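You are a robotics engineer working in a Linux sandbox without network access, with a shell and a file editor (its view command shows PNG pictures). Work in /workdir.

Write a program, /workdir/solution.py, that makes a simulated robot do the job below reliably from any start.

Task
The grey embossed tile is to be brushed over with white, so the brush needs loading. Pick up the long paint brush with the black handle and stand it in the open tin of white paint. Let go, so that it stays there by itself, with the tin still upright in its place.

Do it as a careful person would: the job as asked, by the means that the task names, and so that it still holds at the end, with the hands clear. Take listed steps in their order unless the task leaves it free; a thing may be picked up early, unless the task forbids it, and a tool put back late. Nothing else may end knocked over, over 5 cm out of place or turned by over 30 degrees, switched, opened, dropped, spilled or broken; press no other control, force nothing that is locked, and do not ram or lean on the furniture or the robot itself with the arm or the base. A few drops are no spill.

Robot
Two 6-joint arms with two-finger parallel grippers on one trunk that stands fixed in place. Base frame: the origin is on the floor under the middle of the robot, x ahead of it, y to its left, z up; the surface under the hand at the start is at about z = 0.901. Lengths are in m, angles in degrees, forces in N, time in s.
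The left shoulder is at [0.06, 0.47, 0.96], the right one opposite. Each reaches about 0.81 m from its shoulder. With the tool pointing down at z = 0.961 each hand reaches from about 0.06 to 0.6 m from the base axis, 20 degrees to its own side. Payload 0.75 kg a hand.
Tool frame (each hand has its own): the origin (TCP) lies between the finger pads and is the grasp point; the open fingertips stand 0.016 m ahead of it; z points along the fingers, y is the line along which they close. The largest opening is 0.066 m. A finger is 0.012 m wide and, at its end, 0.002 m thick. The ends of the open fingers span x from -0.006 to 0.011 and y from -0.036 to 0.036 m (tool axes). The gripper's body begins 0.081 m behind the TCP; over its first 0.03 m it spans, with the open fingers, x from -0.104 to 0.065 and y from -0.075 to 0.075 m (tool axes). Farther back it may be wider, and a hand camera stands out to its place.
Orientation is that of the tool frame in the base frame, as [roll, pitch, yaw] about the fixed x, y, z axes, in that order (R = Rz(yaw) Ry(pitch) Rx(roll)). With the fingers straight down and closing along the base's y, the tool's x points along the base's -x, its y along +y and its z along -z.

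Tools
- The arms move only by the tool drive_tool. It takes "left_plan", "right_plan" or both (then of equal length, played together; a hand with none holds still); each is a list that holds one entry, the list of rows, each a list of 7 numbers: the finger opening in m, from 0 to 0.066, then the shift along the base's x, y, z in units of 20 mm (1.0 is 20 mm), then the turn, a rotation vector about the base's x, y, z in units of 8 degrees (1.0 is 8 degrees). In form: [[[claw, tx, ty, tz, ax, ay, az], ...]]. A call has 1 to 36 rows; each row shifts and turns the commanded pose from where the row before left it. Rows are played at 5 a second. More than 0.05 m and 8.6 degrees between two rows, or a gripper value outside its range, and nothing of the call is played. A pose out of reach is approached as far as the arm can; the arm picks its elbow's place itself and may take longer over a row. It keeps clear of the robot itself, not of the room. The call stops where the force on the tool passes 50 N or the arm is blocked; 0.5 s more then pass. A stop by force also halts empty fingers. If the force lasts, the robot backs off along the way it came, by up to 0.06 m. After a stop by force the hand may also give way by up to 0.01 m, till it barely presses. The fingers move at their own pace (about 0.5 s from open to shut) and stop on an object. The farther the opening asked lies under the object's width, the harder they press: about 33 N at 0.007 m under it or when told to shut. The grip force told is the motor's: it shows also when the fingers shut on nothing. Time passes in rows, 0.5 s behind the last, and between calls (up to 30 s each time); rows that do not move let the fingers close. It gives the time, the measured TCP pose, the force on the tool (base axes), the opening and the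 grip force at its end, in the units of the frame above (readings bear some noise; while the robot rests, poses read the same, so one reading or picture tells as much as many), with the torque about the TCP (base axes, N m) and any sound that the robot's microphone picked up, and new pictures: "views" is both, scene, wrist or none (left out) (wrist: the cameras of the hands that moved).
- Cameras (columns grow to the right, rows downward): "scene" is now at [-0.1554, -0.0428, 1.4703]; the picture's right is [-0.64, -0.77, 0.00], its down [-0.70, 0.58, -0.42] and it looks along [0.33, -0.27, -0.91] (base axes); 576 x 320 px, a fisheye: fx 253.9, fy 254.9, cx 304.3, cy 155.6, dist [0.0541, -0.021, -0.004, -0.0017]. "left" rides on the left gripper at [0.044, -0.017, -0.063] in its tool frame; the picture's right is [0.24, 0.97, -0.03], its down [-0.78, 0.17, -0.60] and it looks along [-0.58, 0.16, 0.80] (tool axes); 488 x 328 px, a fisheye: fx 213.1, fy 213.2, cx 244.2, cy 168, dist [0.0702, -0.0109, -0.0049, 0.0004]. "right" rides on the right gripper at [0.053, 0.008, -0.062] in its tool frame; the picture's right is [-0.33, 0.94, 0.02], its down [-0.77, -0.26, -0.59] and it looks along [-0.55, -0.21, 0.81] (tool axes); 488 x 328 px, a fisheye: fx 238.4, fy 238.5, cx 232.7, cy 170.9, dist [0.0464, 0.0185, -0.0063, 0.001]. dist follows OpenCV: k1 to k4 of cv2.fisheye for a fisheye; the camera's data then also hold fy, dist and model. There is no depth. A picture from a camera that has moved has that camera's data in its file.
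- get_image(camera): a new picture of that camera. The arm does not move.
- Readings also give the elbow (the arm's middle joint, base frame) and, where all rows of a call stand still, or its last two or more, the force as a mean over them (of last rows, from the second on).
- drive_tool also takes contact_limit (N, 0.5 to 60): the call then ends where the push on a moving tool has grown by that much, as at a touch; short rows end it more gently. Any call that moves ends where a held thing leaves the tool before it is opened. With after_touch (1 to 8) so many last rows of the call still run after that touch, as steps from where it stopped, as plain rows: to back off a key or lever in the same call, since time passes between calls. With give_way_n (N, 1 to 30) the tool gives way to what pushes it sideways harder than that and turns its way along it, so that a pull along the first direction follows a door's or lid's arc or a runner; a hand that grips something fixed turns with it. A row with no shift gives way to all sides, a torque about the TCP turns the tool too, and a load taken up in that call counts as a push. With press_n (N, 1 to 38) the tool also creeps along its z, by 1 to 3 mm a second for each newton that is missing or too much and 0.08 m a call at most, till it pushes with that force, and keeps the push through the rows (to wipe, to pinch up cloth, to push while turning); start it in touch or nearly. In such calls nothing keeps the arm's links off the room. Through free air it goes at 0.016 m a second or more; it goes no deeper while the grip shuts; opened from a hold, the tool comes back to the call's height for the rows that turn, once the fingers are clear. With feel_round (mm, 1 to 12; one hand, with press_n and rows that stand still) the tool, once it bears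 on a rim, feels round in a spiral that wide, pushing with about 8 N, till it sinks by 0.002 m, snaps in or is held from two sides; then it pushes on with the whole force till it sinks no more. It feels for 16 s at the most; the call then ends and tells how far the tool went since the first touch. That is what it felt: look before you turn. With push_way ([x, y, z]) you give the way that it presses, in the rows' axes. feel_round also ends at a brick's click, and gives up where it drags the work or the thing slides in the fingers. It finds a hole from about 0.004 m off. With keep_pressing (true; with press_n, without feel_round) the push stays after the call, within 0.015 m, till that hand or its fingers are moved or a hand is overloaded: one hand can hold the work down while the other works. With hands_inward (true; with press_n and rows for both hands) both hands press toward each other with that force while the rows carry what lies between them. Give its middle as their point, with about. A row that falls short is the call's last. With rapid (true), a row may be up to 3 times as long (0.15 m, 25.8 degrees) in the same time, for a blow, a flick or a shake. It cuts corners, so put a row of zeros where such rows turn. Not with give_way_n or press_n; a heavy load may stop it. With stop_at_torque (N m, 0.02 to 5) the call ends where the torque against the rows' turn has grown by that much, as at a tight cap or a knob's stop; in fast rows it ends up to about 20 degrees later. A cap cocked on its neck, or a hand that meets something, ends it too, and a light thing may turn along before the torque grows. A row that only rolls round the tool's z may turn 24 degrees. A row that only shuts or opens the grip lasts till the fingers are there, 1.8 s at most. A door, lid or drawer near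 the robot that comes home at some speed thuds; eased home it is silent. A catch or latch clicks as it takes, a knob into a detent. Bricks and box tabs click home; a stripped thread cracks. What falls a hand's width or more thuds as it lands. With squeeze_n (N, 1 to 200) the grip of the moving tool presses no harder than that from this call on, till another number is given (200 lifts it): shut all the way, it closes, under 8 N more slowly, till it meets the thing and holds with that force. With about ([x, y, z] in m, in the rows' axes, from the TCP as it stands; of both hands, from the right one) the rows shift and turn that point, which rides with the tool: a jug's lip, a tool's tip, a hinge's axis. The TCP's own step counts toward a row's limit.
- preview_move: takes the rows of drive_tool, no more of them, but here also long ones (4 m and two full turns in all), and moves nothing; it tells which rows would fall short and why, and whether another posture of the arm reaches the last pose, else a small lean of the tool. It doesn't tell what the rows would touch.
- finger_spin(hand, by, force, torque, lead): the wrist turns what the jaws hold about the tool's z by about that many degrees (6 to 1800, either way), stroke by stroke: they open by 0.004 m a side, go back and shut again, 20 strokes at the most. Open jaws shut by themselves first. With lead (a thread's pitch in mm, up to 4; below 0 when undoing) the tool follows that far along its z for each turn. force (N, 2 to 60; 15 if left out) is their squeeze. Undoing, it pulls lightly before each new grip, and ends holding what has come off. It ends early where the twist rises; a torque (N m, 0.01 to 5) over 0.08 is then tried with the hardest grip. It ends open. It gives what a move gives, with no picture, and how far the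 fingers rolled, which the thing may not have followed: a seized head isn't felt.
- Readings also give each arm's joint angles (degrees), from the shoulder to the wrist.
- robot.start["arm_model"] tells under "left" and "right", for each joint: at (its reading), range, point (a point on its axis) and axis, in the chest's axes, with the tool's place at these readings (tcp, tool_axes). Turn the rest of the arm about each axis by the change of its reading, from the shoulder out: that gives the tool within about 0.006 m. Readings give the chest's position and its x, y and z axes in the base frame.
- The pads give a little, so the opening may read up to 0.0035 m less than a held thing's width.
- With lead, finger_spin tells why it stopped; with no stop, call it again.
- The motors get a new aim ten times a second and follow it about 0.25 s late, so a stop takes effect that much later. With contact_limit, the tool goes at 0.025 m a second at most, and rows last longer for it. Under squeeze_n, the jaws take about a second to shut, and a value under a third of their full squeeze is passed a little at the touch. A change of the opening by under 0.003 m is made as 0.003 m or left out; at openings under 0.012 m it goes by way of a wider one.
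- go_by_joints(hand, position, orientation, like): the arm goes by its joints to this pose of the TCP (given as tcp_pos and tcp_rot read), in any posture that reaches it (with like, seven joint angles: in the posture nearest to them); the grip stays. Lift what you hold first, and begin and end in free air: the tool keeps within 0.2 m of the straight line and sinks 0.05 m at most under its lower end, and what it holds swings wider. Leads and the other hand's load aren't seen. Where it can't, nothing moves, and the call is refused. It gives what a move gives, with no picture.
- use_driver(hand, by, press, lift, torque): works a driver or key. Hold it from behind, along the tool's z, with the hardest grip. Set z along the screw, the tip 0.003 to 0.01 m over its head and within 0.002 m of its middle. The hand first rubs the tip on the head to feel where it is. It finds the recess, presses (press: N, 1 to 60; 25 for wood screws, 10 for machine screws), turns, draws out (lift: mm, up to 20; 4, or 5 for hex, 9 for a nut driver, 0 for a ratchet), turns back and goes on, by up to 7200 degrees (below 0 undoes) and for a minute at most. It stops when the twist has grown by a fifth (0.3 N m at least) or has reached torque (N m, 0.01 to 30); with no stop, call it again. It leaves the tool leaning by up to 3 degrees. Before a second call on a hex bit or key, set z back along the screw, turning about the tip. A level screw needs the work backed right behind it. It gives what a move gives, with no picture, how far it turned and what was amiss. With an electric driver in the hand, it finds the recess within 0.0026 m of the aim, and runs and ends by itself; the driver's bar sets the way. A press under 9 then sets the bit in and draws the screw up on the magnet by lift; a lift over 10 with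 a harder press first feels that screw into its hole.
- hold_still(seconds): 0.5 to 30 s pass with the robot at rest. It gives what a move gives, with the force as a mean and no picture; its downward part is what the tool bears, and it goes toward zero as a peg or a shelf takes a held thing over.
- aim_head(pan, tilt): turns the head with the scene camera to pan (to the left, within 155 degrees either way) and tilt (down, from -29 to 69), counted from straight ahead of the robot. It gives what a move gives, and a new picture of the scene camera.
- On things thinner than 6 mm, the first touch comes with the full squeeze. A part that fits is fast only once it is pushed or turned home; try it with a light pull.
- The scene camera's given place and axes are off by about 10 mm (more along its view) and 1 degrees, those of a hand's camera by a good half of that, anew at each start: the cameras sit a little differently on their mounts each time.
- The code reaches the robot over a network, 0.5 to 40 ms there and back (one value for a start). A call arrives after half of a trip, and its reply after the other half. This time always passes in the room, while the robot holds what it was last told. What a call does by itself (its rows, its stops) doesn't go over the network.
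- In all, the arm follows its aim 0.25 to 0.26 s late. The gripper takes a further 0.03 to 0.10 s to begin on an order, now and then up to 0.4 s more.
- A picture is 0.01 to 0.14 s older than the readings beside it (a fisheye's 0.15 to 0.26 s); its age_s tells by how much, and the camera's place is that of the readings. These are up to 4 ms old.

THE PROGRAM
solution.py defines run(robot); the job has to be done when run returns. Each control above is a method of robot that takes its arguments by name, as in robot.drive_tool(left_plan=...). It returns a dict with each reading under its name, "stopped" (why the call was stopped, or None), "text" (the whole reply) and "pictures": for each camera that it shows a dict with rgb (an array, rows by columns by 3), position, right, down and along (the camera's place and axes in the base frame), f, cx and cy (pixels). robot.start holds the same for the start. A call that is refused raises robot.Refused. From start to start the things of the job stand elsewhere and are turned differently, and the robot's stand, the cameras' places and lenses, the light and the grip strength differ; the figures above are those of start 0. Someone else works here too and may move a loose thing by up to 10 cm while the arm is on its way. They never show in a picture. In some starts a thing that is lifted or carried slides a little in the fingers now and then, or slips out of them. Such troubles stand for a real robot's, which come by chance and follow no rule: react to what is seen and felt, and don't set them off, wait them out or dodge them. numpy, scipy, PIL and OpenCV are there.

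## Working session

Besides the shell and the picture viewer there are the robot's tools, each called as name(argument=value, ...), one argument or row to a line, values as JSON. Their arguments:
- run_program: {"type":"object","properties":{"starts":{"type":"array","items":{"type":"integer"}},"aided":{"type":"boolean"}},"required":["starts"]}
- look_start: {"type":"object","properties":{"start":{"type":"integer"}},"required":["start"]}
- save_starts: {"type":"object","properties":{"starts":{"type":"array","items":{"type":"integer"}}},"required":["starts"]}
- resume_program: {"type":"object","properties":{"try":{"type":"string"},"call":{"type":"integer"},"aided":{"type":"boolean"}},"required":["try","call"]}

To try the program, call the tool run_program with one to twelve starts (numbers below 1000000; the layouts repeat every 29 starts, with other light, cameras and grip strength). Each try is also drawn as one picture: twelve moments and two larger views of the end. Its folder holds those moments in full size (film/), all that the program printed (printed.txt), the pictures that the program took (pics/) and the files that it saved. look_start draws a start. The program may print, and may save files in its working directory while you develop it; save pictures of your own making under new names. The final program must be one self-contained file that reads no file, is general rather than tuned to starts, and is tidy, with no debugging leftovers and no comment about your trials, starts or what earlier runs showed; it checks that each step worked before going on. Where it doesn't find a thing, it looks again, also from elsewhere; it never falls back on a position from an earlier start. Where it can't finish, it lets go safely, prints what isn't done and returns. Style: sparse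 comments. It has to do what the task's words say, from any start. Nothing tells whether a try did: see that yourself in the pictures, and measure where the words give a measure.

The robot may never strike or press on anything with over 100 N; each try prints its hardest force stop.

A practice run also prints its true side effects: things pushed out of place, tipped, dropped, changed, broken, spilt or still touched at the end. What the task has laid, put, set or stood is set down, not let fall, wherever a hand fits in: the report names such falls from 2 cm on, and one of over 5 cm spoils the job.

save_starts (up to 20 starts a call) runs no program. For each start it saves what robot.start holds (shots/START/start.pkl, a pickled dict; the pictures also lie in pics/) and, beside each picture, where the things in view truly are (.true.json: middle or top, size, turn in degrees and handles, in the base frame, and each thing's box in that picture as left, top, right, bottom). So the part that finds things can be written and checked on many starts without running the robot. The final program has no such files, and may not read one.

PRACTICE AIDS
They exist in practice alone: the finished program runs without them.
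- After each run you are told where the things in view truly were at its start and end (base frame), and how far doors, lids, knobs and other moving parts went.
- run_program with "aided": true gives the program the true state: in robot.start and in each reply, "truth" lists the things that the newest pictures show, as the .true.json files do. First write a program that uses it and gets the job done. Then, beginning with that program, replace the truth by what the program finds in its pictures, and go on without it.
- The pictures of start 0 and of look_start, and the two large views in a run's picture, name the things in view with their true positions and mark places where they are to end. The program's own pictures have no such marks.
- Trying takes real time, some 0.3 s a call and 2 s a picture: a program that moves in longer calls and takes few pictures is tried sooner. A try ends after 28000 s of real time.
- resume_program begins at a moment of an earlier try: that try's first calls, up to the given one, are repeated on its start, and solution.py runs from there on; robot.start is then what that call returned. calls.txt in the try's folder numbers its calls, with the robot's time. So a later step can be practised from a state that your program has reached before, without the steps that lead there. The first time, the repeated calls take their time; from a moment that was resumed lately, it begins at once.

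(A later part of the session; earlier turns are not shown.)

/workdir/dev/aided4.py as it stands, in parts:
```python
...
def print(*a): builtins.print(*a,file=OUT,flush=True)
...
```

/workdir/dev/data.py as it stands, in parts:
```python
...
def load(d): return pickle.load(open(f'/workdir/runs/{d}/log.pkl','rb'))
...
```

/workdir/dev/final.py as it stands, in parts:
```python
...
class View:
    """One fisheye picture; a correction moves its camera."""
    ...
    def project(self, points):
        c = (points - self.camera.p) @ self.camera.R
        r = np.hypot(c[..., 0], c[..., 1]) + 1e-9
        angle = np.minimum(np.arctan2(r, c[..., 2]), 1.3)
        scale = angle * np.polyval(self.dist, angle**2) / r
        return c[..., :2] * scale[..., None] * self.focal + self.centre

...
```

run_program(
  starts=[1301,2417,3533,4649,5765,6881,7997,9113,10229,11345],
)

```text
start 1301: the program ran to its end; ended at 151 s after 92 calls; force stops 0; side effects: none; picture: runs/029_start1301/film.png
truly, at the start (base frame, m): long black brush middle [0.455, -0.15, 0.914], turned 98.0 degrees; white paint tin middle [0.56, -0.096, 0.954], turned -93.0 degrees; two-tier stand middle [1.232, -0.298, 1.057], turned -77.0 degrees; pillar candle middle [0.692, 0.467, 0.968], turned -120.0 degrees
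truly, at the end (base frame, m): long black brush middle [0.531, -0.138, 1.029], turned 56.0 degrees; white paint tin middle [0.56, -0.096, 0.954], turned -93.0 degrees; two-tier stand middle [1.232, -0.298, 1.057], turned -77.0 degrees
Setback: stopped in row 5 (right hand): the held thing left the tool.
The brush stands in the tin of white paint.

start 2417: the program ran to its end; ended at 109 s after 55 calls; force stops 0; side effects: none; picture: runs/029_start2417/film.png
truly, at the start (base frame, m): long black brush middle [0.449, -0.051, 0.898], turned 134.0 degrees; white paint tin middle [0.576, 0.028, 0.937], turned -85.0 degrees; two-tier stand middle [1.193, 0.039, 1.04], turned 64.0 degrees; glue stick middle [0.611, 0.243, 0.939], turned 51.0 degrees
truly, at the end (base frame, m): long black brush middle [0.555, -0.025, 1.016], turned 68.0 degrees; white paint tin middle [0.576, 0.028, 0.937], turned -85.0 degrees; two-tier stand middle [1.193, 0.039, 1.04], turned 64.0 degrees; pillar candle middle [0.533, 0.616, 0.954], turned -131.0 degrees
The brush stands in the tin of white paint.

start 3533: the program ran to its end; ended at 101 s after 51 calls; force stops 0; side effects: none; picture: runs/029_start3533/film.png
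truly, at the start (base frame, m): long black brush middle [0.468, -0.288, 0.914], turned 123.0 degrees; white paint tin middle [0.598, -0.006, 0.954], turned -87.0 degrees; two-tier stand middle [1.307, -0.148, 1.057], turned 9.0 degrees
truly, at the end (base frame, m): long black brush middle [0.566, -0.052, 1.033], turned 58.0 degrees; white paint tin middle [0.598, -0.006, 0.954], turned -87.0 degrees; two-tier stand middle [1.307, -0.148, 1.057], turned 9.0 degrees
The brush stands in the tin of white paint.

start 4649: the program ran to its end; ended at 98 s after 53 calls; force stops 0; side effects: none; picture: runs/029_start4649/film.png
truly, at the start (base frame, m): long black brush middle [0.424, -0.257, 0.915], turned 45.0 degrees; white paint tin middle [0.586, -0.02, 0.955], turned -83.0 degrees; two-tier stand middle [1.251, -0.055, 1.058], turned 49.0 degrees; pillar candle middle [0.569, 0.529, 0.966], turned -102.0 degrees; wooden plaque middle [0.605, 0.329, 0.917], turned -96.0 degrees
truly, at the end (base frame, m): long black brush middle [0.558, -0.065, 1.032], turned 57.0 degrees; white paint tin middle [0.586, -0.02, 0.955], turned -83.0 degrees; two-tier stand middle [1.251, -0.055, 1.058], turned 49.0 degrees; pillar candle middle [0.569, 0.529, 0.966], turned -102.0 degrees
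The brush stands in the tin of white paint.

start 5765: the program ran to its end; ended at 114 s after 57 calls; force stops 0; side effects: none; picture: runs/029_start5765/film.png
truly, at the start (base frame, m): long black brush middle [0.375, -0.279, 0.909], turned 9.0 degrees; white paint tin middle [0.559, -0.057, 0.948], turned -94.0 degrees; two-tier stand middle [1.22, -0.222, 1.051], turned -22.0 degrees; glue stick middle [0.469, -0.469, 0.95], turned -38.0 degrees; pillar candle middle [0.637, 0.536, 0.965], turned -75.0 degrees
truly, at the end (base frame, m): long black brush middle [0.522, -0.097, 1.026], turned 52.0 degrees; white paint tin middle [0.559, -0.056, 0.948], turned -93.0 degrees; two-tier stand middle [1.22, -0.222, 1.051], turned -22.0 degrees; glue stick middle [0.469, -0.469, 0.95], turned -38.0 degrees; pillar candle middle [0.637, 0.536, 0.965], turned -75.0 degrees
The brush stands in the tin of white paint.

start 6881: the program ran to its end; ended at 146 s after 89 calls; force stops 0; side effects: none; picture: runs/029_start6881/film.png
truly, at the start (base frame, m): long black brush middle [0.442, -0.145, 0.903], turned -106.0 degrees; white paint tin middle [0.588, 0.016, 0.943], turned -85.0 degrees; two-tier stand middle [1.254, -0.161, 1.046], turned -89.0 degrees; pillar candle middle [0.587, 0.55, 0.955], turned -54.0 degrees
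truly, at the end (base frame, m): long black brush middle [0.557, -0.026, 1.018], turned 56.0 degrees; white paint tin middle [0.588, 0.016, 0.943], turned -85.0 degrees; two-tier stand middle [1.254, -0.161, 1.046], turned -89.0 degrees; bookend middle [0.539, -0.514, 0.978], turned 180.0 degrees; pillar candle middle [0.587, 0.55, 0.955], turned -54.0 degrees
Setback: stopped in row 5 (right hand): the held thing left the tool.
The brush stands in the tin of white paint.

start 7997: the program ran to its end; ended at 95 s after 50 calls; force stops 0; side effects: none; picture: runs/029_start7997/film.png
truly, at the start (base frame, m): long black brush middle [0.377, -0.261, 0.912], turned -115.0 degrees; white paint tin middle [0.554, -0.026, 0.951], turned -96.0 degrees; two-tier stand middle [1.132, -0.209, 1.054], turned -158.0 degrees; glue bottle middle [0.511, -0.463, 0.992], turned 32.0 degrees
truly, at the end (base frame, m): long black brush middle [0.527, -0.073, 1.028], turned 60.0 degrees; white paint tin middle [0.554, -0.026, 0.951], turned -96.0 degrees; two-tier stand middle [1.132, -0.209, 1.054], turned -158.0 degrees; glue bottle middle [0.511, -0.463, 0.992], turned 32.0 degrees
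The brush stands in the tin of white paint.

start 9113: the program ran to its end; ended at 100 s after 50 calls; force stops 0; side effects: none; picture: runs/029_start9113/film.png
truly, at the start (base frame, m): long black brush middle [0.452, -0.194, 0.9], turned -51.0 degrees; white paint tin middle [0.572, 0.088, 0.939], turned -84.0 degrees; two-tier stand middle [1.115, -0.005, 1.042], turned 89.0 degrees; pillar candle middle [0.525, 0.692, 0.955], turned -138.0 degrees; wooden plaque middle [0.579, 0.453, 0.901], turned -36.0 degrees
truly, at the end (base frame, m): long black brush middle [0.557, 0.039, 1.014], turned 73.0 degrees; white paint tin middle [0.572, 0.088, 0.939], turned -84.0 degrees; two-tier stand middle [1.115, -0.005, 1.042], turned 89.0 degrees; pillar candle middle [0.525, 0.692, 0.955], turned -138.0 degrees; wooden plaque middle [0.579, 0.453, 0.901], turned -36.0 degrees
The brush stands in the tin of white paint.

start 10229: the program ran to its end; ended at 99 s after 53 calls; force stops 0; side effects: none; picture: runs/029_start10229/film.png
truly, at the start (base frame, m): long black brush middle [0.34, -0.245, 0.915], turned -102.0 degrees; white paint tin middle [0.56, -0.02, 0.954], turned -94.0 degrees; two-tier stand middle [1.16, -0.144, 1.057], turned -104.0 degrees; pillar candle middle [0.6, 0.583, 0.97], turned -84.0 degrees
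truly, at the end (base frame, m): long black brush middle [0.535, -0.065, 1.029], turned 60.0 degrees; white paint tin middle [0.56, -0.02, 0.954], turned -94.0 degrees; two-tier stand middle [1.16, -0.144, 1.057], turned -104.0 degrees; pillar candle middle [0.6, 0.583, 0.97], turned -84.0 degrees
The brush stands in the tin of white paint.

start 11345: the program ran to its end; ended at 121 s after 66 calls; force stops 0; side effects: none; picture: runs/029_start11345/film.png
truly, at the start (base frame, m): long black brush middle [0.425, -0.266, 0.902], turned -52.0 degrees; white paint tin middle [0.569, 0.041, 0.941], turned -86.0 degrees; two-tier stand middle [1.158, 0.034, 1.044], turned -94.0 degrees; pillar candle middle [0.569, 0.646, 0.954], turned -34.0 degrees; wooden plaque middle [0.581, 0.417, 0.903], turned -83.0 degrees; lid middle [0.458, -0.58, 1.02], turned 13.0 degrees
truly, at the end (base frame, m): long black brush middle [0.553, -0.007, 1.016], turned 71.0 degrees; white paint tin middle [0.57, 0.041, 0.941], turned -86.0 degrees; two-tier stand middle [1.158, 0.034, 1.044], turned -94.0 degrees; lid middle [0.458, -0.58, 1.02], turned 13.0 degrees; stoneware jar middle [0.458, -0.58, 0.955], turned 13.0 degrees; pillar candle middle [0.569, 0.646, 0.954], turned -34.0 degrees; wooden plaque middle [0.581, 0.417, 0.903], turned -83.0 degrees
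Setback: the brush is no longer where it was seen.
The brush stands in the tin of white paint.
```

```bash
cd /workdir && python - <<'EOF'
import sys, glob, json, numpy as np, cv2
sys.path.insert(0, '/workdir/dev')
from final import View
T={1301:[0.56,-0.096,0.954],2417:[0.576,0.028,0.937],3533:[0.598,-0.006,0.954],4649:[0.586,-0.02,0.955],5765:[0.559,-0.056,0.948],6881:[0.588,0.016,0.943],7997:[0.554,-0.026,0.951],9113:[0.572,0.088,0.939],10229:[0.56,-0.02,0.954],11345:[0.57,0.041,0.941]}
tiles=[]
for s,t in T.items():
    f=sorted(glob.glob(f'runs/029_start{s}/pics/*_left.png'))[-1]
    p=json.load(open(f[:-3]+'json')); im=cv2.imread(f); p['rgb']=im[...,::-1]; r=85
    u,v=View(p).project(np.array(t)+[0,0,0.07]).astype(int)
    im=cv2.copyMakeBorder(im,r,r,r,r,cv2.BORDER_CONSTANT)
    k=cv2.resize(im[v:v+2*r,u:u+2*r],(240,240),interpolation=cv2.INTER_CUBIC); cv2.putText(k,str(s),(4,18),0,0.6,(0,255,255),2); tiles.append(k)
row=[]
for s in (1301,6881,11345):
    fs=[f for f in sorted(glob.glob(f'runs/029_start{s}/pics/*_scene.png')) if not f.endswith('000_scene.png')]
    for f in fs[:2]:
        k=cv2.imread(f)[90:230,210:410].copy(); cv2.putText(k,str(s),(4,16),0,0.5,(0,255,255),1); row.append(k)
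cv2.imwrite('dev/ends029.png',np.vstack([np.hstack(tiles[:5]),np.hstack(tiles[5:]),np.hstack(row)]))
print('ok')
EOF
cmp solution.py dev/final.py && echo same
```

```text
ok
same
```

View /workdir/dev/ends029.png

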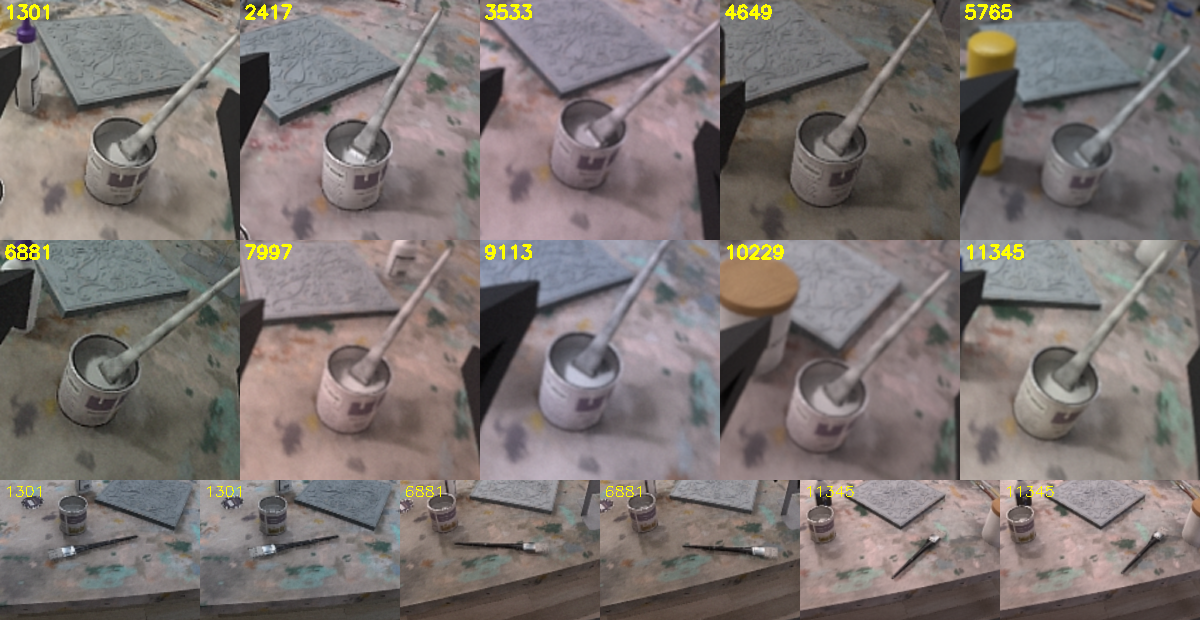

